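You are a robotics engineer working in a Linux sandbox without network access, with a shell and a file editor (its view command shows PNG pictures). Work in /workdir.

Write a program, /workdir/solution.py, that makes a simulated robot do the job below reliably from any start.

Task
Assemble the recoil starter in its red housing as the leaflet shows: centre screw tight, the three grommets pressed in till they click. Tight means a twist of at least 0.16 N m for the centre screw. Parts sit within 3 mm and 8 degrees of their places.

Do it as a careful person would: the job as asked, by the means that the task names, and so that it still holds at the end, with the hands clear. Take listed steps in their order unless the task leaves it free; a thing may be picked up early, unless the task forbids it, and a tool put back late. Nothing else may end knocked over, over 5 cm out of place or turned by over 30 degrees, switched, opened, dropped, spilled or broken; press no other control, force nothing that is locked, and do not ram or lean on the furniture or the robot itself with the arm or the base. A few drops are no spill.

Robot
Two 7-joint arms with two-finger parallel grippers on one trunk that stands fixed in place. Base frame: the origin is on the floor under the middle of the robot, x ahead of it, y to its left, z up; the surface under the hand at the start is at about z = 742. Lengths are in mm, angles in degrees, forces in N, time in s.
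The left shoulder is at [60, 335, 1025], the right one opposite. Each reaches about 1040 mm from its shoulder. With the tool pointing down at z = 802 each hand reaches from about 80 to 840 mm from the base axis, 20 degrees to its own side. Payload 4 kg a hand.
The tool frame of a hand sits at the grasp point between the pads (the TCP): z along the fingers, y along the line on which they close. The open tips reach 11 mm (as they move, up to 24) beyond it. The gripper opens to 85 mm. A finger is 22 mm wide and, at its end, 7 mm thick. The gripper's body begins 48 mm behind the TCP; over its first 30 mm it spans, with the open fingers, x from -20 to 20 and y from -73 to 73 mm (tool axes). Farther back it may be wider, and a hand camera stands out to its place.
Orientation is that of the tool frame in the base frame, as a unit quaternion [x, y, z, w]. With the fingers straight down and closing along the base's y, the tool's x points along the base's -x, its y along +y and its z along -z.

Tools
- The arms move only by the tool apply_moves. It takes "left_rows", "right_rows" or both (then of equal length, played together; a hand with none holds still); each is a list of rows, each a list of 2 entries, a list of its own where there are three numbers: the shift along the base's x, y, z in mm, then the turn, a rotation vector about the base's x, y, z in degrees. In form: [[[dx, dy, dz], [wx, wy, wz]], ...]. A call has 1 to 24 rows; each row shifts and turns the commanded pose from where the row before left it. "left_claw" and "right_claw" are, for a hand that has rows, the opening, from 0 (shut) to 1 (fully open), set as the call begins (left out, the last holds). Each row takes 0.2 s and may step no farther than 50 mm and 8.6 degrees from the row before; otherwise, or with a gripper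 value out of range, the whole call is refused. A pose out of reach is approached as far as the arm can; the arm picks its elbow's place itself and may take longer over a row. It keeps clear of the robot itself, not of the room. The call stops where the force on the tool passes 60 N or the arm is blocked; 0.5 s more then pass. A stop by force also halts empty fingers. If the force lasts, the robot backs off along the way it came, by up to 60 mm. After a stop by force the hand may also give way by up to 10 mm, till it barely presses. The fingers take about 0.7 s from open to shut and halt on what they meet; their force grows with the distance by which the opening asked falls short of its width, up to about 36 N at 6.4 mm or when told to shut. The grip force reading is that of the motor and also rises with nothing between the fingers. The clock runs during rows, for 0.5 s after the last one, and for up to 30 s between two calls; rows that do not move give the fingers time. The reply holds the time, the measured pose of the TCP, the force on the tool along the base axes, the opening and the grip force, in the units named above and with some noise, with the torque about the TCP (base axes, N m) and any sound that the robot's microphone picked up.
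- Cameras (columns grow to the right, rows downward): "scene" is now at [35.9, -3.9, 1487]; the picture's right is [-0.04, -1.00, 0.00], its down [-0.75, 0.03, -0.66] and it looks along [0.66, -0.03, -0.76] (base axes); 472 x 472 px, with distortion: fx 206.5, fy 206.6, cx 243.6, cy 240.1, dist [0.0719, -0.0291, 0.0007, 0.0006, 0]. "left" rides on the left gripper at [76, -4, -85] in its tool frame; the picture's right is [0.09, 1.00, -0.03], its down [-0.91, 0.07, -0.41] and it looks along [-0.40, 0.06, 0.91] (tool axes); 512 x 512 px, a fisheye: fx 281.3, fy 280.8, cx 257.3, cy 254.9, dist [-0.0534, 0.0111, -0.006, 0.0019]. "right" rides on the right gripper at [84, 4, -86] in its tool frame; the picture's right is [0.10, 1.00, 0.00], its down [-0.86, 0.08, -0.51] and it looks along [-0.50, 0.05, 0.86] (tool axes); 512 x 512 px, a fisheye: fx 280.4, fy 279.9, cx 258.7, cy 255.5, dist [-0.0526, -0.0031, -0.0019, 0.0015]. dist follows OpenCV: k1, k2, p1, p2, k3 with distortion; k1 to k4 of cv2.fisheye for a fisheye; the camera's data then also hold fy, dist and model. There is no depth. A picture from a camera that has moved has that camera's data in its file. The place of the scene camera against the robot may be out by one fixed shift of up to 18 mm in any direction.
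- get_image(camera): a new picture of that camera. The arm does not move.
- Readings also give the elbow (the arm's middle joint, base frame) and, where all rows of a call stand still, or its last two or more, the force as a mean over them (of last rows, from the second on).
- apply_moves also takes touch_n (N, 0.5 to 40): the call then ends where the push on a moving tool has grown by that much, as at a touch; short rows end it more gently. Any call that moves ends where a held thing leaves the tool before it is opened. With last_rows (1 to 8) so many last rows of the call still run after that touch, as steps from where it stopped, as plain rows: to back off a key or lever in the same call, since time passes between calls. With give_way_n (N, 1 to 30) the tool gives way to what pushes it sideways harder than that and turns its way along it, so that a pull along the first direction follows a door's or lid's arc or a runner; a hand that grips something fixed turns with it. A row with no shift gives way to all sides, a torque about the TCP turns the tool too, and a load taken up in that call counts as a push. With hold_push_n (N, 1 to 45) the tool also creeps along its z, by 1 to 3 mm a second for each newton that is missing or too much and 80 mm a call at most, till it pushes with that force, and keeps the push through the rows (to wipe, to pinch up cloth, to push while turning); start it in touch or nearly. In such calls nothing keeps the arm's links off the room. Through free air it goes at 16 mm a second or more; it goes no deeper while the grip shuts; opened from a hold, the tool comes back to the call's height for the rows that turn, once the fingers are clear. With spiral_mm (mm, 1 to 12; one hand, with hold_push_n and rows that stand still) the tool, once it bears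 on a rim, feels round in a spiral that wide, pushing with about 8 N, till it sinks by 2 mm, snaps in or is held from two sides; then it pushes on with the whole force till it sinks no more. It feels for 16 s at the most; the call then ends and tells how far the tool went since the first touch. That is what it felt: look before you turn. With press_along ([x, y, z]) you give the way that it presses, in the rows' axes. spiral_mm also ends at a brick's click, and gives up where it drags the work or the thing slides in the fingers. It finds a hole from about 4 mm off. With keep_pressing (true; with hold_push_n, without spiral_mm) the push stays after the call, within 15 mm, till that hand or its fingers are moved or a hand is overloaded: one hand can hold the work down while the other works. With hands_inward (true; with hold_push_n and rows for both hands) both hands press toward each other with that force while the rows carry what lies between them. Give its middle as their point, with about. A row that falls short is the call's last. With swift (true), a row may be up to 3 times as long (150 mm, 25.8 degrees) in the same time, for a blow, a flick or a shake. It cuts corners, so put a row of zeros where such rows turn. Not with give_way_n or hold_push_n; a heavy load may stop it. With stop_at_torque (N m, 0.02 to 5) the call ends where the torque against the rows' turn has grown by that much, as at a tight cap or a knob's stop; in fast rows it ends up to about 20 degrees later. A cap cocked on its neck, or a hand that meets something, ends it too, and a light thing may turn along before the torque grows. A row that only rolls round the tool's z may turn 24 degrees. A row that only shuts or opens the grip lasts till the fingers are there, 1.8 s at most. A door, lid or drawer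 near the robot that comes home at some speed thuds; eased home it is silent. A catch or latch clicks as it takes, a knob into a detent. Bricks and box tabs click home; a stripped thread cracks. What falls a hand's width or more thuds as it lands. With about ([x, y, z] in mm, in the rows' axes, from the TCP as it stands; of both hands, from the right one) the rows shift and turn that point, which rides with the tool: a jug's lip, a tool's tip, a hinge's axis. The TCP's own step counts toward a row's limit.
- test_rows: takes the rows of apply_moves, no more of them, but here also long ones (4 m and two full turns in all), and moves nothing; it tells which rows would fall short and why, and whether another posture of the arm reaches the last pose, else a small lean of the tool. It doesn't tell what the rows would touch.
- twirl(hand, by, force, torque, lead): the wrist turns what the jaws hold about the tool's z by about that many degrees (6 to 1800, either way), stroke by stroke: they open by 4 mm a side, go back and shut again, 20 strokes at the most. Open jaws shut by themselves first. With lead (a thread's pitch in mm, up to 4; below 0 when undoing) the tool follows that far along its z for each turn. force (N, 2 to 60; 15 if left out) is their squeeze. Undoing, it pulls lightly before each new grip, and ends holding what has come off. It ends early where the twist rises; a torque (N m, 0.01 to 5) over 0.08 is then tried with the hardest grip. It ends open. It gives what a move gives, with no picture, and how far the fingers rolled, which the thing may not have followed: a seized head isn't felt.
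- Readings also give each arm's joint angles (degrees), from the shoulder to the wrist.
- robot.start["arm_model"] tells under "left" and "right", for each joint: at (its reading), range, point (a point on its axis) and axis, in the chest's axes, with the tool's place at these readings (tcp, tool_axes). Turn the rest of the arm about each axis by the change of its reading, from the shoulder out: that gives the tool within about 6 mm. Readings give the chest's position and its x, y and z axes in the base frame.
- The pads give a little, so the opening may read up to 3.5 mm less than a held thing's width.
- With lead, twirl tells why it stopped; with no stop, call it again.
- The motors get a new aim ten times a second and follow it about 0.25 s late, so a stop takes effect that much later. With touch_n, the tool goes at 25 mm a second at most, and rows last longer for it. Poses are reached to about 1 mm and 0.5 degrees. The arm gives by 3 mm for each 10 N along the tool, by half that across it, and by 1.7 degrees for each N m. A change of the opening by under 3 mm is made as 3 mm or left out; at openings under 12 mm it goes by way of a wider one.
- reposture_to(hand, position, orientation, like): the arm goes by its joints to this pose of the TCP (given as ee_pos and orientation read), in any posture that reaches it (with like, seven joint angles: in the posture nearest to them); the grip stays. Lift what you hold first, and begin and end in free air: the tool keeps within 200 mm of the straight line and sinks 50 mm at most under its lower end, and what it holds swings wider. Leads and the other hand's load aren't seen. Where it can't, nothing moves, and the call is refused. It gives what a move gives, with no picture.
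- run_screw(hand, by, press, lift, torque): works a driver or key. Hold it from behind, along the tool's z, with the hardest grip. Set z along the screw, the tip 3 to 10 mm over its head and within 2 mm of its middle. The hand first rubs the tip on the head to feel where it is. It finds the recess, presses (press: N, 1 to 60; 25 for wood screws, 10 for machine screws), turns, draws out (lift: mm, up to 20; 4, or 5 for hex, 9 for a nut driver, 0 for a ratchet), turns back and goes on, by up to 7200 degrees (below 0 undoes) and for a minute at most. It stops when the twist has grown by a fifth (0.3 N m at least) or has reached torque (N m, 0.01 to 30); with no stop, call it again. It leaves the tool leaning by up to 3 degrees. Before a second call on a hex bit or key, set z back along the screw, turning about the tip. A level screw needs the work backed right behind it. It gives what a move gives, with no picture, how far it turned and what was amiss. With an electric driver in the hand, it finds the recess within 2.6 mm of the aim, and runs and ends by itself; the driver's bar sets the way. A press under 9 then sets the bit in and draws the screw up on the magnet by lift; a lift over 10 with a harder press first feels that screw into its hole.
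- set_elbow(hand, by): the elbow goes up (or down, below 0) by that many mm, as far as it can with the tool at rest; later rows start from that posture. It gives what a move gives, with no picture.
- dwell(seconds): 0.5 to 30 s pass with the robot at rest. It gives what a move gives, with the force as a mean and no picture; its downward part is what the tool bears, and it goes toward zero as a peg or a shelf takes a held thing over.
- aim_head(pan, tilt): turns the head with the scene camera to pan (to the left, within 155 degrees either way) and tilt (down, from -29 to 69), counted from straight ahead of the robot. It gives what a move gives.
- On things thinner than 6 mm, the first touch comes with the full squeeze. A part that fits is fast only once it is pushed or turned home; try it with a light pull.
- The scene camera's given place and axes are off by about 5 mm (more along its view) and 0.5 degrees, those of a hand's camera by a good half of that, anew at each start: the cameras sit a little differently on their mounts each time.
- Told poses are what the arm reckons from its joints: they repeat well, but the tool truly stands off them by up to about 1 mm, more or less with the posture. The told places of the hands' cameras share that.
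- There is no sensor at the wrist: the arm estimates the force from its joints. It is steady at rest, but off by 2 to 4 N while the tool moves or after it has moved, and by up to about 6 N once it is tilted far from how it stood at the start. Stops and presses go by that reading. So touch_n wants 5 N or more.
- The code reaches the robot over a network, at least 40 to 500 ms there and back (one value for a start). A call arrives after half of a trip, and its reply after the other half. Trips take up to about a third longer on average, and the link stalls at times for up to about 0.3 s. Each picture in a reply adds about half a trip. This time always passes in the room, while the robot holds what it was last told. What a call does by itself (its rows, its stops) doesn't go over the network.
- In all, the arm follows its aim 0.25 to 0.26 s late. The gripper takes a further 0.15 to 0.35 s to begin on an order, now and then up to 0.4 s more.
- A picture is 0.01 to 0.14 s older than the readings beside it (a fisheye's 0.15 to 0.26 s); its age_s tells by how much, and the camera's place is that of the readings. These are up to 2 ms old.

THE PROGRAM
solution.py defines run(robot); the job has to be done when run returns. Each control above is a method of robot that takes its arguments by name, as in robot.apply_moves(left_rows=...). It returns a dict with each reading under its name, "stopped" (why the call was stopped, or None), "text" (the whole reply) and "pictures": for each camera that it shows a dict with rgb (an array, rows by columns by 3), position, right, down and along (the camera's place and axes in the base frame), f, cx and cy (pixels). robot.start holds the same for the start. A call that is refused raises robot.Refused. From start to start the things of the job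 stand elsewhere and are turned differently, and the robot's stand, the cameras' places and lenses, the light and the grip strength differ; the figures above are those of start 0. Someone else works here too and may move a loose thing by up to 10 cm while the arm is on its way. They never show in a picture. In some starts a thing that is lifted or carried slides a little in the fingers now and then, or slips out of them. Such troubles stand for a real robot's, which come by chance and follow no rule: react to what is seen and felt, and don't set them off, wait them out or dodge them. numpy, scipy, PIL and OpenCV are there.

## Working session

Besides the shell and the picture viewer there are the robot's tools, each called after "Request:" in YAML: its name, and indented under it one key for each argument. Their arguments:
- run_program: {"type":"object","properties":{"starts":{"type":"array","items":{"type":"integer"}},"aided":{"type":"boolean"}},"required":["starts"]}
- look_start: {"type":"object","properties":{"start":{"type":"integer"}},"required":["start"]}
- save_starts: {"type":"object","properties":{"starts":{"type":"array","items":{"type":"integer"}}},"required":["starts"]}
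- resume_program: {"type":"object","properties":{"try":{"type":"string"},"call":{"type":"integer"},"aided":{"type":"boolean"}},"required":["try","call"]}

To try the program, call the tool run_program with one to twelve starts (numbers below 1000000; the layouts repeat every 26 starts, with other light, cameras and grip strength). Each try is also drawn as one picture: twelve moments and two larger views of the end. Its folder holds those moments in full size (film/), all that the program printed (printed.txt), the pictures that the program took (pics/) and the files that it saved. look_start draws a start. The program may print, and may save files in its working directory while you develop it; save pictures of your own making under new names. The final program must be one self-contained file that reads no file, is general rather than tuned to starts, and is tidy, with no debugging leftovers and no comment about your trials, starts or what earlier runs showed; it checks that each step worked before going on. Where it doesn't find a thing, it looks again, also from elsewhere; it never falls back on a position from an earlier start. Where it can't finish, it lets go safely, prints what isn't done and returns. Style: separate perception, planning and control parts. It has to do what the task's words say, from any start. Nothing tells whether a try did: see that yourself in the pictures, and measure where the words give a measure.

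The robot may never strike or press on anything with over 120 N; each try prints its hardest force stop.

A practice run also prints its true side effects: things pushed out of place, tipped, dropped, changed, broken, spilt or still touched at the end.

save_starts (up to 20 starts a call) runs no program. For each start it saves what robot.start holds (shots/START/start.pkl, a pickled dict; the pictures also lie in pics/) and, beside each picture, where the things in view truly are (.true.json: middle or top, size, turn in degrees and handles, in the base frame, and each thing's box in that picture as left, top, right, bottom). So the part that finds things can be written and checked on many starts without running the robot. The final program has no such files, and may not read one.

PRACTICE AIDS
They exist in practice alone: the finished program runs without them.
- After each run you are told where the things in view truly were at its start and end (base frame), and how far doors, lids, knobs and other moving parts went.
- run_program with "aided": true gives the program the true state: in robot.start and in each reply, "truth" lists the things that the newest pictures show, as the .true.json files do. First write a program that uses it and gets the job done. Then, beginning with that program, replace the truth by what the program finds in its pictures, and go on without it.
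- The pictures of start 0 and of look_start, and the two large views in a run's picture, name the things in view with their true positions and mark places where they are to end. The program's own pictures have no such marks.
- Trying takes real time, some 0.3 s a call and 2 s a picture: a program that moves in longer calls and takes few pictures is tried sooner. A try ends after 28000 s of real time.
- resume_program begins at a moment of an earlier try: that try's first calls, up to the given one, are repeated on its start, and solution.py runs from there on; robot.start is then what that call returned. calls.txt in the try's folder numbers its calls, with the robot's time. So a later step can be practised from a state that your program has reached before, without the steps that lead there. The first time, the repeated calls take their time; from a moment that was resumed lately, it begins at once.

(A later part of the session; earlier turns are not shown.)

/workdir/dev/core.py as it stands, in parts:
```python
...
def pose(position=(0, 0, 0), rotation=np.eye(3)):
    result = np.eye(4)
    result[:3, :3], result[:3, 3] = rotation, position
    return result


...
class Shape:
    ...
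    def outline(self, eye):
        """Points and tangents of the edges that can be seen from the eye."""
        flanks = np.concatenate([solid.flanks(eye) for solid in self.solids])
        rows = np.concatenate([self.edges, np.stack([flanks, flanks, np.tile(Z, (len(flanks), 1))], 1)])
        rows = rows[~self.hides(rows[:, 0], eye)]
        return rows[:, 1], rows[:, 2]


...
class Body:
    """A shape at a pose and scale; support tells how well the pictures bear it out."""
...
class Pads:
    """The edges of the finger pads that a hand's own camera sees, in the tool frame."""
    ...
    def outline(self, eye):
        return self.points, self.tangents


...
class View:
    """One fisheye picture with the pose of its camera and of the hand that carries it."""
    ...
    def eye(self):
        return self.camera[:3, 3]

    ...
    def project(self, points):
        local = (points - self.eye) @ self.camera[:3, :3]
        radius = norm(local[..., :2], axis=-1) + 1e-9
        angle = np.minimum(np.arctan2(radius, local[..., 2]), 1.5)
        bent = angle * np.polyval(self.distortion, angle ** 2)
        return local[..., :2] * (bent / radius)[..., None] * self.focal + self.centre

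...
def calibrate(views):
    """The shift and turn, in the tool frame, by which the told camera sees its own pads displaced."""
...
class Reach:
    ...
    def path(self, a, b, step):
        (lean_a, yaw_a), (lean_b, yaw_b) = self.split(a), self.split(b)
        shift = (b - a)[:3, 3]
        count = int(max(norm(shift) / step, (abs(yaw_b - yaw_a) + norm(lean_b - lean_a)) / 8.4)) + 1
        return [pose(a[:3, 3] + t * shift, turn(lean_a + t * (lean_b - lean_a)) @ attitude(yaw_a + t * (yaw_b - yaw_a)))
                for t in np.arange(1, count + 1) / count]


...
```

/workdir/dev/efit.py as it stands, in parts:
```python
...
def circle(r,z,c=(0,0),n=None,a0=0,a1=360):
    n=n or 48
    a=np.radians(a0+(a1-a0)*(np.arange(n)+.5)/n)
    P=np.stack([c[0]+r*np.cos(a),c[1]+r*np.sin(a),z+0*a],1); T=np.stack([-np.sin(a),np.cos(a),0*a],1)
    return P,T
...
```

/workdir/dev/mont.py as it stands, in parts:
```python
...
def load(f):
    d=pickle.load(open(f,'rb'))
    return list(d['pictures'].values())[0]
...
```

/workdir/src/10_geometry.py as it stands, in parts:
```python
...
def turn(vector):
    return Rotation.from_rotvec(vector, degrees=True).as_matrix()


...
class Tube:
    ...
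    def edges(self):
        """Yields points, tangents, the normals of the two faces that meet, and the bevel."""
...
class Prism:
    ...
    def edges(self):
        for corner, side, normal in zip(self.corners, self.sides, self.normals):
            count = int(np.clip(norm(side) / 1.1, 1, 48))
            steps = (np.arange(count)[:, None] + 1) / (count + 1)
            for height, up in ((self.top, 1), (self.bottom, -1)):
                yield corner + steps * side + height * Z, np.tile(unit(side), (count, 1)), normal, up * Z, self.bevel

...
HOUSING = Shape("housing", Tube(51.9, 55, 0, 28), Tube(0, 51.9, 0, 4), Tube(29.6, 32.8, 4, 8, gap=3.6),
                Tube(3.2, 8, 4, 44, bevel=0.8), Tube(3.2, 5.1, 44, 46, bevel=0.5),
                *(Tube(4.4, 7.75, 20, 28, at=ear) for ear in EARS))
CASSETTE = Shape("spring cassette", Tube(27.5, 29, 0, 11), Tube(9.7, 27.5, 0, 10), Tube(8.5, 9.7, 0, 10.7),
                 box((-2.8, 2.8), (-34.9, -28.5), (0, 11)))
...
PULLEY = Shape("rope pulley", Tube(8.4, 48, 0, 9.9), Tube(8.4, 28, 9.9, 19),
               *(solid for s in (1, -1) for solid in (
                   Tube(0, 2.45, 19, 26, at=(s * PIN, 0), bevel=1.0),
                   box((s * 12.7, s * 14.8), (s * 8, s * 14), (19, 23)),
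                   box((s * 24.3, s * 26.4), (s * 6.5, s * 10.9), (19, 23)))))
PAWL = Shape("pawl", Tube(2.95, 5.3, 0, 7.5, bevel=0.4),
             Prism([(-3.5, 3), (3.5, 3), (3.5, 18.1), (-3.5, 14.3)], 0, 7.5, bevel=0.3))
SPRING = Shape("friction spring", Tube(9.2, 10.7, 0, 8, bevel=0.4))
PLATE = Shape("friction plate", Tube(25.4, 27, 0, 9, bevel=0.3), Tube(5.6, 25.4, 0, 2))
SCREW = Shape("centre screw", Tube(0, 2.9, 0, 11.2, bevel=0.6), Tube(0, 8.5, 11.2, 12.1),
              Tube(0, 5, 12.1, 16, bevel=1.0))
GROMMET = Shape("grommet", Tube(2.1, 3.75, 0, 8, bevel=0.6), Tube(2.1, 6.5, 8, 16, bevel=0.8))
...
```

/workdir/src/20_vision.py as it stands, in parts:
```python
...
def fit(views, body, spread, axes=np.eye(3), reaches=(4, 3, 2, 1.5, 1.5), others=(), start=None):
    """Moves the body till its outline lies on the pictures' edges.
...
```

```bash
cd /workdir && ls runs/* runs/*/pics | head -150; cat dev/mont.py dev/crop.py dev/geo.py dev/truth.py; cat runs/006_start53/printed.txt | head -40
```

```text
runs/002_start1:
pics

runs/002_start1/pics:
000_left.json
000_left.png
000_right.json
000_right.png
000_scene.json
000_scene.png

runs/003_start0:
calls.txt
cassette.pkl
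film
film.png
grommet.pkl
housing.pkl
leaf0.pkl
leaf1.pkl
leaf2.pkl
leaf3.pkl
leaf4.pkl
leaf5.pkl
leaf6.pkl
pics
plate.pkl
printed.txt
pulley.pkl
screw.pkl
shim.pkl
solution.py

runs/003_start0/pics:
000_left.json
000_left.png
000_right.json
000_right.png
000_scene.json
000_scene.png
003_left.json
003_left.png
006_left.json
006_left.png
008_left.json
008_left.png
011_left.json
011_left.png
013_left.json
013_left.png
016_left.json
016_left.png
019_left.json
019_left.png
024_left.json
024_left.png
028_left.json
028_left.png
031_left.json
031_left.png
035_left.json
035_left.png
040_right.json
040_right.png
043_right.json
043_right.png
047_right.json
047_right.png

runs/005_start53:
calls.txt
cassette_0.pkl
cassette_90.pkl
cassette_side30.pkl
claw0.1.pkl
claw0.2.pkl
claw0.4.pkl
claw0.6.pkl
claw0.8.pkl
claw0.pkl
claw1.pkl
film
film.png
grommet_10_60.pkl
grommet_35_10.pkl
grommet_35_45.pkl
housing_0.pkl
housing_120.pkl
housing_180.pkl
housing_240.pkl
housing_60.pkl
housing_side30.pkl
leaf0.pkl
leaf1.pkl
leaf2.pkl
leaf3.pkl
leaf4.pkl
leaf5.pkl
leaf6.pkl
leaf7.pkl
leaf8.pkl
pics
plate_0.pkl
plate_90.pkl
plate_side30.pkl
printed.txt
pulley_0.pkl
pulley_120.pkl
pulley_180.pkl
pulley_240.pkl
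pulley_60.pkl
pulley_side30.pkl
screw_10_60.pkl
screw_35_10.pkl
screw_35_45.pkl
shim_0.pkl
shim_120.pkl
shim_180.pkl
shim_240.pkl
shim_60.pkl
shim_side30.pkl
solution.py

runs/005_start53/pics:
000_left.json
000_left.png
000_right.json
000_right.png
000_scene.json
000_scene.png
003_left.json
003_left.png
006_left.json
006_left.png
008_left.json
008_left.png
010_left.json
010_left.png
013_left.json
013_left.png
015_left.json
015_left.png
018_left.json
018_left.png
020_left.json
020_left.png
022_left.json
022_left.png
027_left.json
027_left.png
import sys,pickle,cv2,numpy as np
def load(f):
    d=pickle.load(open(f,'rb'))
    return list(d['pictures'].values())[0]
if __name__=='__main__':
    out=sys.argv[1]; cols=int(sys.argv[2]); sc=float(sys.argv[3])
    ims=[]
    for f in sys.argv[4:]:
        im=load(f)['rgb'][::-1,::-1,::-1] if f.endswith('pkl') else cv2.imread(f)[::-1,::-1]
        im=cv2.resize(np.ascontiguousarray(im),None,fx=sc,fy=sc,interpolation=cv2.INTER_CUBIC)
        cv2.putText(im,f.split('/')[-1],(5,15),0,.5,(0,255,255),1)
        ims.append(im)
    while len(ims)%cols: ims.append(ims[0]*0)
    cv2.imwrite(out,np.vstack([np.hstack(ims[i:i+cols]) for i in range(0,len(ims),cols)]))
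import sys,pickle,cv2,numpy as np
from mont import load
out=sys.argv[1]; cols=int(sys.argv[2]); sc=float(sys.argv[3]); x0,y0,x1,y1=map(int,sys.argv[4].split(','))
ims=[]
for f in sys.argv[5:]:
    im=load(f)['rgb'][::-1,::-1,::-1] if f.endswith('pkl') else cv2.imread(f)[::-1,::-1]
    im=cv2.resize(np.ascontiguousarray(im[y0:y1,x0:x1]),None,fx=sc,fy=sc,interpolation=cv2.INTER_CUBIC)
    cv2.putText(im,f.split('/')[-1],(5,15),0,.5,(0,255,255),1)
    ims.append(im)
while len(ims)%cols: ims.append(ims[0]*0)
cv2.imwrite(out,np.vstack([np.hstack(ims[i:i+cols]) for i in range(0,len(ims),cols)]))
import numpy as np, cv2, pickle, json
from scipy.spatial.transform import Rotation as Rot
class View:
    def __init__(s,pic,fix=np.zeros(6)):
        s.rgb=pic['rgb']; s.R0=np.array([pic['right'],pic['down'],pic['along']],float).T
        s.R0=Rot.from_matrix(s.R0).as_matrix()
        s.p0=np.array(pic['position'],float); s.f=np.array([pic['f'],pic['fy']]); s.c=np.array([pic['cx'],pic['cy']]); s.k=np.array(pic['dist'])
        s.setfix(fix)
    def setfix(s,fix):
        s.R=s.R0@Rot.from_rotvec(fix[3:6],degrees=True).as_matrix(); s.p=s.p0+s.R0@fix[:3]
        s.fs=1+fix[6]/100 if len(fix)>6 else 1
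        s.dc=np.array(fix[7:9]) if len(fix)>8 else 0
    def project(s,P):
        q=(np.asarray(P,float)-s.p)@s.R
        r=np.hypot(q[...,0],q[...,1])+1e-9; t=np.arctan2(r,q[...,2]); t2=t*t; k=s.k
        d=t*(1+t2*(k[0]+t2*(k[1]+t2*(k[2]+t2*k[3]))))
        return q[...,:2]*(d/r)[...,None]*s.f*s.fs+s.c+s.dc
    def rays(s,uv):
        m=(np.asarray(uv,float)-s.c-s.dc)/s.f/s.fs; d=np.linalg.norm(m,axis=-1)+1e-9; t=d.copy(); k=s.k
        for _ in range(10):
            t2=t*t; t=d/(1+t2*(k[0]+t2*(k[1]+t2*(k[2]+t2*k[3]))))
        q=np.concatenate([m*(np.sin(t)/d)[...,None],np.cos(t)[...,None]],-1)
        return q@s.R.T
    def top(s,c,half,res,yaw=0):
        g=np.arange(-half,half+1e-6,res); X,Y=np.meshgrid(g,-g)
        P=np.stack([X,Y,0*X],-1)@Rot.from_euler('z',yaw,degrees=True).as_matrix().T+c
        uv=s.project(P).astype(np.float32)
        return cv2.remap(s.rgb,uv[...,0],uv[...,1],cv2.INTER_CUBIC)
def lv(f,fix=np.zeros(6)):
    d=pickle.load(open(f,'rb')); h,p=list(d['pictures'].items())[0]
    v=View(p,fix); v.last=d['last']; v.hand=h; v.name=f.split('/')[-1]
    return v
def grid(im,half,res,step=5):
    im=im.copy()
    for g in np.arange(-(half//step)*step,half+1e-6,step):
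        i=int(round((g+half)/res))
        for j in np.arange(-(half//step)*step,half+1e-6,step):
            cv2.circle(im,(i,int(round((j+half)/res))),1 if g or j else 2,(0,255,255),-1)
    return im
def save(name,ims,cols):
    ims=list(ims)
    while len(ims)%cols: ims.append(ims[0]*0)
    cv2.imwrite(name,np.vstack([np.hstack(ims[i:i+cols]) for i in range(0,len(ims),cols)])[:,:,::-1])
import json,sys,glob
def truth(s):
    T={}
    for c in ['scene','left','right']:
        for t in json.load(open(f'/workdir/shots/{s}/pics/000_{c}.true.json'))['things']:
            T[(t['name'],tuple(t['centre']))]=t
    return list(T.values())
if __name__=='__main__':
    for s in sys.argv[1:]:
        print('---',s)
        for t in truth(s):
            print('  ',t['name'],t['centre'],t.get('size'),t.get('yaw'),t.get('tilt'),t.get('foot_top_z'))
start 2.6 [542.4, 273.9, 1000.2] [-0.004, 1.0, -0.003, -0.002] [-0.2, 0.9, 0.0] [-0.17, 0.05, 0.08] 85.2 None
mv40 4.1 [582.3, 233.6, 960.1] [-0.003, 1.0, -0.001, -0.003] [-0.4, 1.2, -1.0] [-0.04, 0.12, 0.03] 85.2 None
mv40 5.6 [622.0, 193.6, 920.3] [-0.003, 1.0, -0.001, -0.003] [-1.2, 1.5, -0.6] [-0.05, 0.07, 0.02] 85.2 None
  still1 6.5 [621.9, 193.6, 920.3] [-0.004, 1.0, -0.002, -0.002] [-1.0, 1.8, -0.7] [-0.13, 0.08, 0.0] 85.2 None
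  still1 7.5 [621.9, 193.6, 920.3] [-0.004, 1.0, -0.002, -0.002] [-1.1, 1.9, -0.6] [-0.15, 0.06, -0.01] 85.2 None
  still5 9.2 [621.9, 193.6, 920.3] [-0.004, 1.0, -0.002, -0.002] [-1.1, 1.9, -0.7] [-0.15, 0.07, 0.0] 85.2 None
mv40 10.7 [662.0, 153.2, 880.0] [-0.003, 1.0, -0.001, -0.003] [-0.3, 0.6, 0.2] [0.02, -0.09, 0.04] 85.2 None
  still1 11.6 [662.2, 153.5, 880.2] [-0.003, 1.0, -0.001, -0.002] [-0.4, 0.5, 0.3] [0.04, -0.11, 0.07] 85.2 None
  still1 12.5 [662.2, 153.6, 880.2] [-0.003, 1.0, -0.001, -0.002] [-0.4, 0.5, 0.4] [0.02, -0.11, 0.04] 85.2 None
  still5 14.2 [662.2, 153.6, 880.2] [-0.003, 1.0, -0.001, -0.002] [-0.5, 0.4, 0.3] [0.03, -0.12, 0.06] 85.2 None
rot40 16.0 [662.5, 153.6, 880.4] [-0.345, 0.938, -0.003, -0.001] [-1.1, 0.5, -0.5] [0.0, -0.18, 0.06] 85.2 None
  still1 16.9 [662.4, 153.5, 880.2] [-0.344, 0.939, -0.003, -0.001] [-1.0, 0.4, -0.5] [0.01, -0.15, 0.06] 85.2 None
  still1 17.8 [662.4, 153.6, 880.2] [-0.344, 0.939, -0.003, -0.001] [-1.1, 0.5, -0.4] [0.02, -0.17, 0.06] 85.2 None
  still5 19.6 [662.4, 153.6, 880.2] [-0.344, 0.939, -0.003, -0.001] [-1.0, 0.4, -0.4] [0.03, -0.15, 0.06] 85.2 None
mv.25 20.5 [662.4, 153.6, 880.2] [-0.344, 0.939, -0.003, -0.001] [-1.1, 0.5, -0.4] [-0.01, -0.16, 0.07] 85.2 None
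mv.25 21.5 [662.4, 153.5, 880.2] [-0.344, 0.939, -0.003, -0.001] [-1.1, 0.5, -0.5] [0.01, -0.17, 0.05] 85.2 None
mv.25 22.4 [662.4, 153.6, 880.2] [-0.344, 0.939, -0.003, -0.001] [-1.0, 0.5, -0.5] [0.01, -0.15, 0.07] 85.2 None
mv.25 23.3 [662.8, 153.9, 879.9] [-0.344, 0.939, -0.003, -0.001] [-1.5, -0.8, -0.3] [0.27, -0.24, -0.02] 85.2 None
  still5 25.1 [662.9, 153.9, 880.2] [-0.344, 0.939, -0.003, -0.001] [-1.5, -0.7, -0.1] [0.26, -0.21, 0.0] 85.2 None
target [579.   54.5 814. ]
go 27.0 [578.8, 54.2, 814.2] [0.0, 1.0, 0.001, 0.001] [-1.7, 0.0, -0.3] [0.16, -0.08, 0.01] 85.2 None
  still5 28.7 [578.7, 54.3, 814.7] [-0.002, 1.0, 0.0, 0.0] [-1.7, -0.3, 0.0] [0.19, -0.07, -0.01] 85.2 None
target [556.5  93.5 814. ]
go 31.3 [556.8, 93.2, 813.6] [-0.501, 0.865, 0.0, 0.001] [-0.2, 1.3, -1.1] [-0.14, 0.11, 0.02] 85.2 None
  still5 33.0 [556.7, 93.2, 813.6] [-0.5, 0.866, 0.0, 0.001] [0.0, 1.6, -0.9] [-0.13, 0.15, 0.04] 85.2 None
target [511.5  93.5 814. ]
go 35.9 [510.6, 93.5, 813.9] [0.865, -0.501, 0.0, 0.001] [-0.3, 0.4, -0.2] [0.11, -0.01, 0.1] 85.2 None
  still5 37.6 [510.5, 93.6, 813.8] [0.865, -0.501, 0.0, 0.001] [-0.3, 0.4, -0.5] [0.15, 0.02, 0.08] 85.2 None
target [489.   54.5 814. ]
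go 40.3 [489.2, 54.2, 813.3] [1.0, 0.001, -0.001, 0.001] [1.3, 1.5, -0.9] [-0.07, 0.39, 0.04] 85.2 None
  still5 42.0 [489.3, 54.2, 813.5] [1.0, -0.001, -0.001, 0.001] [1.3, 1.3, -1.0] [-0.04, 0.39, -0.01] 85.2 None
target [511.5  15.5 814. ]
go 44.7 [511.4, 15.9, 814.7] [0.866, 0.5, 0.0, -0.004] [-2.2, 0.8, 0.3] [-0.07, -0.09, 0.14] 85.2 None
  still5 46.4 [511.4, 15.9, 814.7] [0.866, 0.5, 0.0, -0.002] [-1.5, -0.3, -0.5] [0.09, -0.02, 0.12] 85.2 None
target [511.5  93.5 814. ]
go 50.9 [511.9, 93.0, 814.6] [0.865, -0.502, -0.001, 0.0] [-0.4, -0.4, -1.1] [0.24, 0.14, 0.01] 85.2 None
  still5 52.6 [511.9, 92.8, 814.7] [0.866, -0.5, -0.002, -0.001] [-0.5, -0.4, -1.1] [0.24, 0.13, -0.02] 85.2 None
target [579.   54.5 814. ]
go 56.6 [579.3, 54.0, 814.0] [-0.001, 1.0, -0.001, -0.002] [-1.6, 2.1, -1.9] [-0.2, -0.06, 0.02] 85.2 None
  still5 58.3 [579.2, 54.1, 814.2] [-0.002, 1.0, -0.001, -0.001] [-1.6, 2.2, -1.7] [-0.24, -0.05, 0.03] 85.2 None
```

View /workdir/start0/pics/000_scene.png

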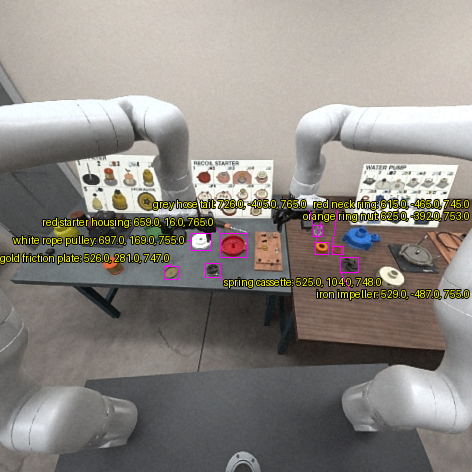

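View /workdir/start0/pics/000_right.png

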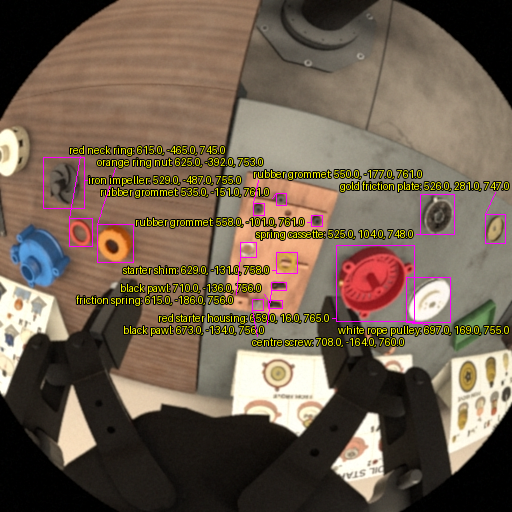

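```bash
cd /workdir/dev && R=../runs/005_start53 && python mont.py /tmp/a.png 3 1 $R/housing_0.pkl $R/cassette_0.pkl $R/pulley_0.pkl $R/plate_0.pkl $R/shim_0.pkl $R/screw_35_45.pkl $R/screw_10_60.pkl $R/grommet_35_45.pkl $R/leaf4.pkl; python - <<'E'
import pickle
d=pickle.load(open('/workdir/runs/005_start53/claw1.pkl','rb'))
print(d.keys()); print({k:v for k,v in d['last'].items() if k not in('text','truth')}); print({k:v for k,v in list(d['pictures'].values())[0].items() if k!='rgb'}); print(d['truth'])
E
```

```text
dict_keys(['stopped', 'text', 'taken', 'truth', 'pictures', 'last'])
{'stopped': None, 'time': 176.7, 'left_ee_pos': [450.0, 299.8, 819.2], 'left_orientation': [0.003, 1.0, -0.002, 0.0], 'left_contact_force': [-0.7, 1.3, 1.0], 'left_mean force': [-0.64, 1.34, 1.0], 'left_wrist_torque': [-0.06, -0.05, 0.07], 'left_width': 85.2, 'left_grip_force': 0.1, 'left_joint angles': [-27.1, 39.7, -46.0, 113.9, 41.1, 44.1, 136.8], 'left_elbow': [293.1, 456.8, 1351.0], 'right_ee_pos': [349.5, -420.3, 1049.9], 'right_orientation': [0.001, 1.0, 0.001, 0.001], 'right_contact_force': [-0.6, -0.8, -1.1], 'right_mean force': [-0.69, -0.83, -1.04], 'right_wrist_torque': [0.16, -0.08, -0.1], 'right_width': 85.2, 'right_grip_force': 0.1, 'right_joint angles': [-91.9, 18.3, -92.9, 104.3, 18.7, 77.3, 174.6], 'right_elbow': [44.0, -456.0, 1426.0], "left joints allow a turn about the tool's z of": [60.0, -360.0], 'chest position': [-0.0, -0.0, 1024.8], 'chest axes': [[1.0, 0.0, 0.0], [0.0, 1.0, 0.0], [0.0, 0.0, 1.0]], 'head pan, tilt': [19.1, 64.2]}
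{'position': array([368.3, 296.5, 899.7]), 'right': array([ 0.0976,  0.9946, -0.0364]), 'down': array([ 0.906 , -0.0736,  0.417 ]), 'along': array([ 0.412 , -0.0737, -0.9082]), 'f': 270.2, 'cx': 252.5, 'cy': 256.0, 'fy': 269.7, 'dist': array([-0.0447,  0.0078, -0.0006,  0.002 ]), 'model': 'fisheye', 'age_s': 0.248}
[{'name': 'red starter housing', 'centre': [540.0, 53.0, 762.0], 'size': [119.0, 121.0, 45.0], 'yaw': -114.0, 'tilt': 0, 'foot_top_z': [739.0, 784.0]}, {'name': 'spring cassette', 'centre': [534.0, 364.0, 745.0], 'size': [56.0, 62.0, 11.0], 'yaw': -40.0, 'tilt': 0, 'foot_top_z': [739.0, 750.0]}, {'name': 'starter shim', 'centre': [590.0, -65.0, 756.0], 'size': [29.0, 29.0, 2.0], 'yaw': -86.0, 'tilt': 26, 'foot_top_z': [749.0, 763.0]}, {'name': 'white rope pulley', 'centre': [619.0, 250.0, 752.0], 'size': [93.0, 93.0, 25.0], 'yaw': -99.0, 'tilt': 0, 'foot_top_z': [739.0, 765.0]}, {'name': 'black pawl', 'centre': [681.0, -50.0, 753.0], 'size': [10.0, 23.0, 7.0], 'yaw': 9.0, 'tilt': 0, 'foot_top_z': [749.0, 756.0]}, {'name': 'black pawl', 'centre': [638.0, -84.0, 753.0], 'size': [10.0, 23.0, 7.0], 'yaw': -15.0, 'tilt': 0, 'foot_top_z': [749.0, 756.0]}, {'name': 'friction spring', 'centre': [609.0, -111.0, 753.0], 'size': [21.0, 21.0, 8.0], 'yaw': -121.0, 'tilt': 0, 'foot_top_z': [749.0, 757.0]}, {'name': 'gold friction plate', 'centre': [489.0, 195.0, 744.0], 'size': [52.0, 52.0, 9.0], 'yaw': -75.0, 'tilt': 0, 'foot_top_z': [739.0, 748.0]}, {'name': 'centre screw', 'centre': [676.0, -101.0, 757.0], 'size': [16.0, 16.0, 16.0], 'yaw': -84.0, 'tilt': 0, 'foot_top_z': [749.0, 765.0]}, {'name': 'rubber grommet', 'centre': [523.0, -65.0, 758.0], 'size': [13.0, 13.0, 16.0], 'yaw': -87.0, 'tilt': 0, 'foot_top_z': [750.0, 765.0]}, {'name': 'rubber grommet', 'centre': [509.0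, -123.0, 757.0], 'size': [13.0, 13.0, 16.0], 'yaw': -107.0, 'tilt': 0, 'foot_top_z': [749.0, 765.0]}, {'name': 'rubber grommet', 'centre': [542.0, -141.0, 757.0], 'size': [13.0, 13.0, 16.0], 'yaw': -82.0, 'tilt': 3, 'foot_top_z': [749.0, 766.0]}, {'name': 'new filter', 'centre': [492.0, 475.0, 764.0], 'size': [59.0, 59.0, 49.0], 'yaw': -56.0, 'tilt': 0, 'foot_top_z': [739.0, 788.0]}, {'name': 'scrap tray', 'centre': [657.0, 447.0, 755.0], 'size': [106.0, 129.0, 30.0], 'yaw': -80.0, 'tilt': 0, 'foot_top_z': [739.0, 770.0]}, {'name': 'iron impeller', 'centre': [507.0, -420.0, 753.0], 'size': [69.0, 69.0, 27.0], 'yaw': -41.0, 'tilt': 0, 'foot_top_z': [739.0, 766.0]}, {'name': 'cream diffuser', 'centre': [496.0, -566.0, 765.0], 'size': [85.0, 85.0, 51.0], 'yaw': -31.0, 'tilt': 0, 'foot_top_z': [739.0, 791.0]}]
```

View /tmp/a.png

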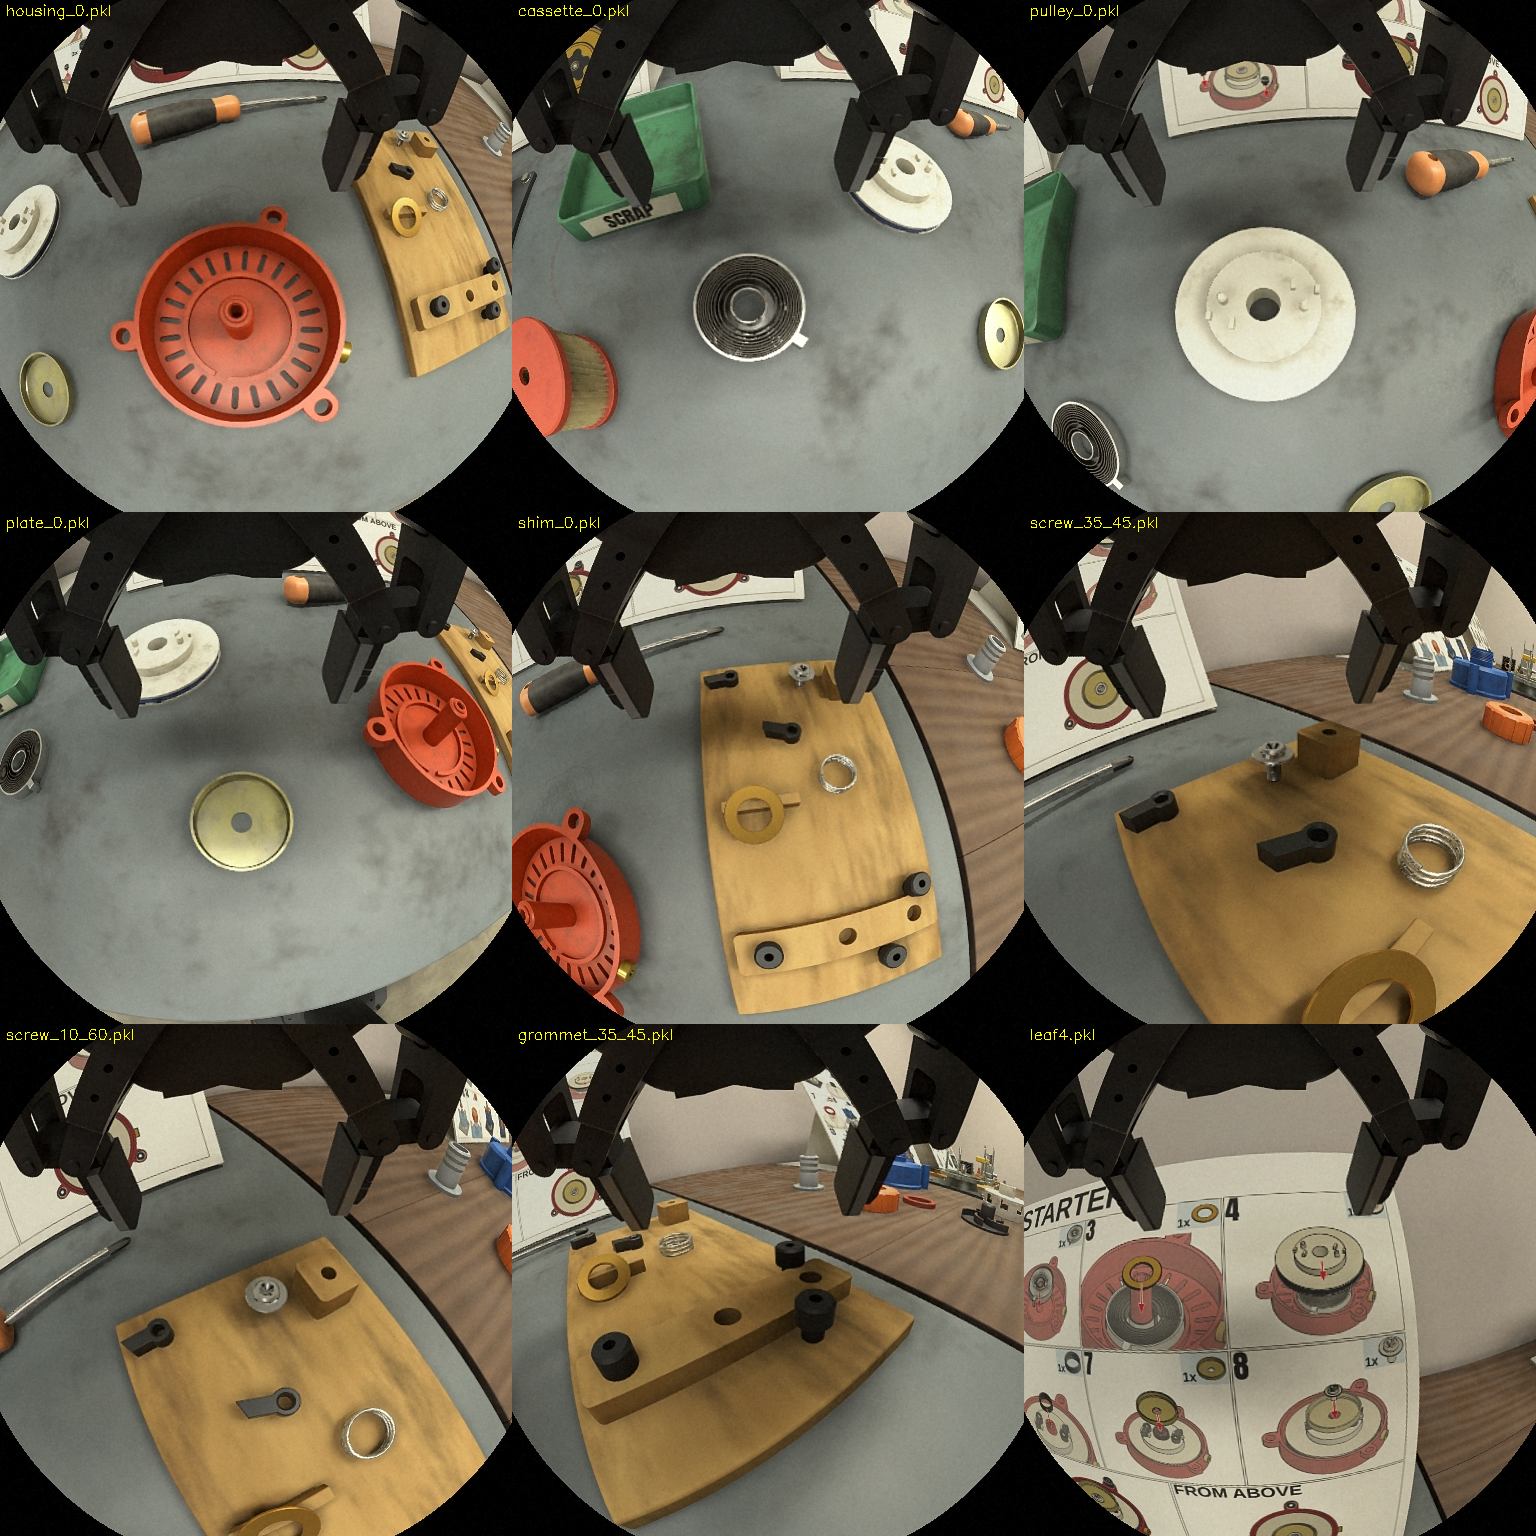

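```bash
cd /workdir/dev && cat > off.py <<'E'
import pickle,sys,time,cv2,numpy as np
sys.path.insert(0,'/workdir/dev')
from core import *
np.set_printoptions(precision=2,suppress=True,linewidth=200)
def toolof(r,side): return pose(r[side+'_ee_pos'],Rotation.from_quat(r[side+'_orientation']).as_matrix())
def mkview(p,last,side,corr=np.eye(4)):
    if 'rgb' not in p: p['rgb']=cv2.imdecode(p['png'],1)
    axes=np.array([p['right'],p['down'],p['along']],float).T
    told=pose(p['position'],Rotation.from_matrix(axes).as_matrix()); tool=toolof(last,side)
    v=View(p,tool@corr@inv(tool)@told,tool,last[side+'_width']); v.side=side
    return v
def pkview(f,corr=np.eye(4)):
    d=pickle.load(open(f,'rb')); side,p=list(d['pictures'].items())[0]
    if isinstance(corr,dict): corr=corr[side]
    v=mkview(p,d['last'],side,corr); v.truth=d.get('truth'); return v
COL=[(0,255,0),(255,0,255),(0,255,255),(255,255,0),(0,128,255),(255,128,0)]
def draw(v,bodies,sc=2,others=(),crop=None,label=None,size=None):
    """crop: (centre point, half px)"""
    im=v.rgb; o=np.zeros(2)
    if crop is not None:
        c=np.round(v.project(np.asarray(crop[0],float))).astype(int); h=crop[1]
        big=np.pad(im,((600,600),(600,600),(0,0))); c=np.clip(c,-100,600)
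        im=big[c[1]-h+600:c[1]+h+600,c[0]-h+600:c[0]+h+600]; o=c-h
        if size: sc=size/(2*h)
    im=cv2.resize(im,None,fx=sc,fy=sc,interpolation=cv2.INTER_CUBIC)
    for i,b in enumerate(bodies):
        _,px,n=v.outline(b,[x for x in others if x is not b])
        for p in px:
            q=((p-o+.5)*sc-.5); cv2.circle(im,(int(round(q[0])),int(round(q[1]))),1 if sc>1.9 else 0,COL[i%6],-1)
    im=np.ascontiguousarray(im[::-1,::-1])
    if label: cv2.putText(im,label,(4,14),0,.45,(0,0,0),3); cv2.putText(im,label,(4,14),0,.45,(255,255,0),1)
    return im
def save(name,ims,cols):
    ims=list(ims); cols=min(cols,len(ims))
    while len(ims)%cols: ims.append(ims[0]*0)
    cv2.imwrite(name,np.vstack([np.hstack(ims[i:i+cols]) for i in range(0,len(ims),cols)])[:,:,::-1])
E
cat > v1.py <<'E'
from off import *
R='/workdir/runs/005_start53/'
for names in (['claw1','claw0.8','claw0.6','claw0.4','claw0.2','cassette_0','plate_0','pulley_0'],['shim_0','shim_60','screw_35_45','grommet_35_45','screw_10_60']):
    vs=[pkview(R+n+'.pkl') for n in names]
    t=time.time(); E,errs,w=calibrate(vs); print(time.time()-t)
    for n,v,e,x in zip(names,vs,errs,w): print(n,v.side,e,x**(1/6))
    vs=[pkview(R+n+'.pkl',inv(E)) for n in names]
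    if names[0]=='claw1': save('/tmp/a.png',[draw(v,[Body(Pads(v.width),v.tool)],crop=(v.tool[:3,3],160),size=640) for v in vs[:4]],2)
E
python v1.py
```

```text
0.35689282417297363
claw1 left [ 4.31 -2.16 -1.59  0.17 -0.06  0.03] 0.8906250002974229
claw0.8 left [ 4.31 -2.17 -1.36  0.18 -0.03  0.03] 0.9237467649076718
claw0.6 left [ 4.71 -2.17 -1.69  0.18 -0.12  0.06] 0.9201498630189372
claw0.4 left [ 4.58 -2.16 -1.53  0.19 -0.13  0.02] 0.9609375002034103
claw0.2 left [ 5.35 -2.18 -2.33  0.19 -0.21  0.09] 0.9426137211178248
cassette_0 left [ 4.23 -2.44 -1.22  0.23 -0.08 -0.01] 0.9140625002611976
plate_0 left [ 4.36 -2.19 -1.51  0.2  -0.1   0.01] 0.9480830433160287
pulley_0 left [ 4.91 -2.71 -1.05  0.13 -0.07  0.08] 0.9513362648241747
0.1757965087890625
shim_0 left [ 3.98 -2.21 -0.81  0.18 -0.07 -0.02] 0.9609375002034103
shim_60 left [ 3.84 -2.65 -0.45  0.15  0.05  0.02] 0.909991979866091
screw_35_45 left [ 8.5  -2.79 -6.28  0.01 -0.04  0.05] 0.2262572923790414
grommet_35_45 left [11.04 -2.64 -7.68  0.13  0.01 -0.09] 0.27371205807432525
screw_10_60 left [ 4.44 -2.77 -1.27  0.17 -0.01  0.04] 0.9296875002399738
```

View /tmp/a.png

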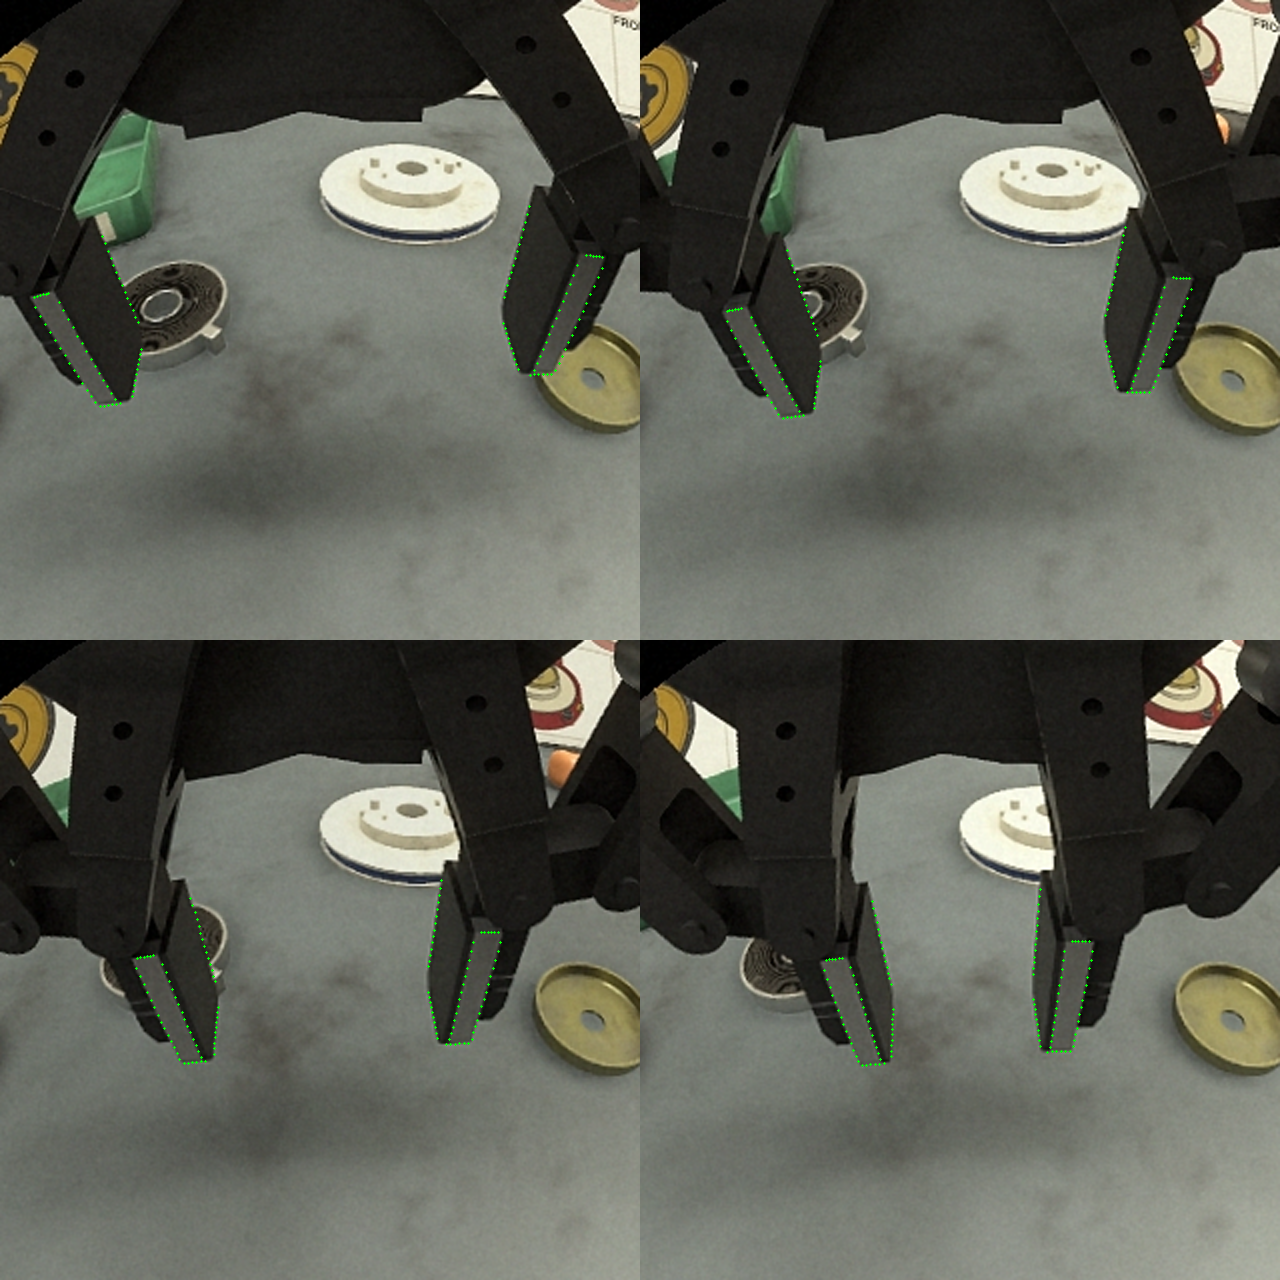

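```bash
cd /workdir/dev && cat > fromtruth.py <<'E'
NAMES={'red starter housing':'HOUSING','spring cassette':'CASSETTE','starter shim':'SHIM','white rope pulley':'PULLEY','black pawl':'PAWL','friction spring':'SPRING','gold friction plate':'PLATE','centre screw':'SCREW','rubber grommet':'GROMMET'}
def truth_bodies(truth,scale):
    out=[]
    for t in truth:
        if t['name'] in NAMES:
            sh=globals()[NAMES[t['name']]]; pts=sh.edges[:,0]; mid=(pts.min(0)+pts.max(0))/2
            R=turn(Z*t['yaw']); b=Body(sh,pose(np.array(t['centre'])-R@mid*scale,R),scale,t['tilt']); out.append(b)
    return out
E
echo "exec(open('/workdir/dev/fromtruth.py').read())" >> off.py
cat > v2.py <<'E'
from off import *
R='/workdir/runs/005_start53/'
E,errs,w=calibrate([pkview(R+n+'.pkl') for n in ['claw1','claw0.8','claw0.6']])
ims=[]
for sh,names,h in [(HOUSING,['housing_0','housing_side30'],130),(CASSETTE,['cassette_0','cassette_side30'],75),(PULLEY,['pulley_0','pulley_side30'],110),(PLATE,['plate_0','plate_side30'],70),(PAWL,['screw_10_60','screw_35_45'],40),(SPRING,['screw_10_60','screw_35_45'],45),(SCREW,['screw_10_60','screw_35_45'],35),(GROMMET,['grommet_10_60','grommet_35_45'],35)]:
    vs=[pkview(R+n+'.pkl',inv(E)) for n in names]
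    b=[b for b in truth_bodies(vs[0].truth,.97) if b.shape is sh][-1]
    t=time.time(); f=fit(vs,b,(3,3,3,0,0,3,2)); print(sh.name,time.time()-t,f.position-b.position,f.yaw-b.yaw,f.scale,f.support)
    ims+=[draw(v,[f],crop=(f.middle,h),size=380) for v in vs]
save('/tmp/a.png',ims,4)
E
python v2.py
```

```text
housing 0.10455036163330078 [-0.08 -0.75  1.36] 0.4997521114691921 0.9513462172612132 0.7829230725765228
spring cassette 0.06661558151245117 [-0.63 -0.38  2.2 ] -0.8175897679231241 0.9444647319182294 0.7820204794406891
rope pulley 0.0699164867401123 [-1.34 -0.19  3.06] 0.06379266952177431 0.939381682333778 0.6561061292886734
friction plate 0.056249380111694336 [-0.13 -0.47  1.09] -0.0032982036097166656 0.9637827326673534 0.6731447726488113
pawl 0.0463862419128418 [-0.73  0.63  2.7 ] 1.2347859125366671 0.9427043993095914 0.5958399176597595
friction spring 0.04845476150512695 [0.04 0.15 0.12] 0.002005670832573969 0.9465514719022582 0.46168819069862366
centre screw 0.04789400100708008 [-0.69 -0.03  0.96] -0.0016816277029647608 0.94818041853056 0.464828684926033
grommet 0.04538679122924805 [0.2  0.59 0.54] 0.0005412148296812802 0.9796792106248448 0.44497546553611755
```

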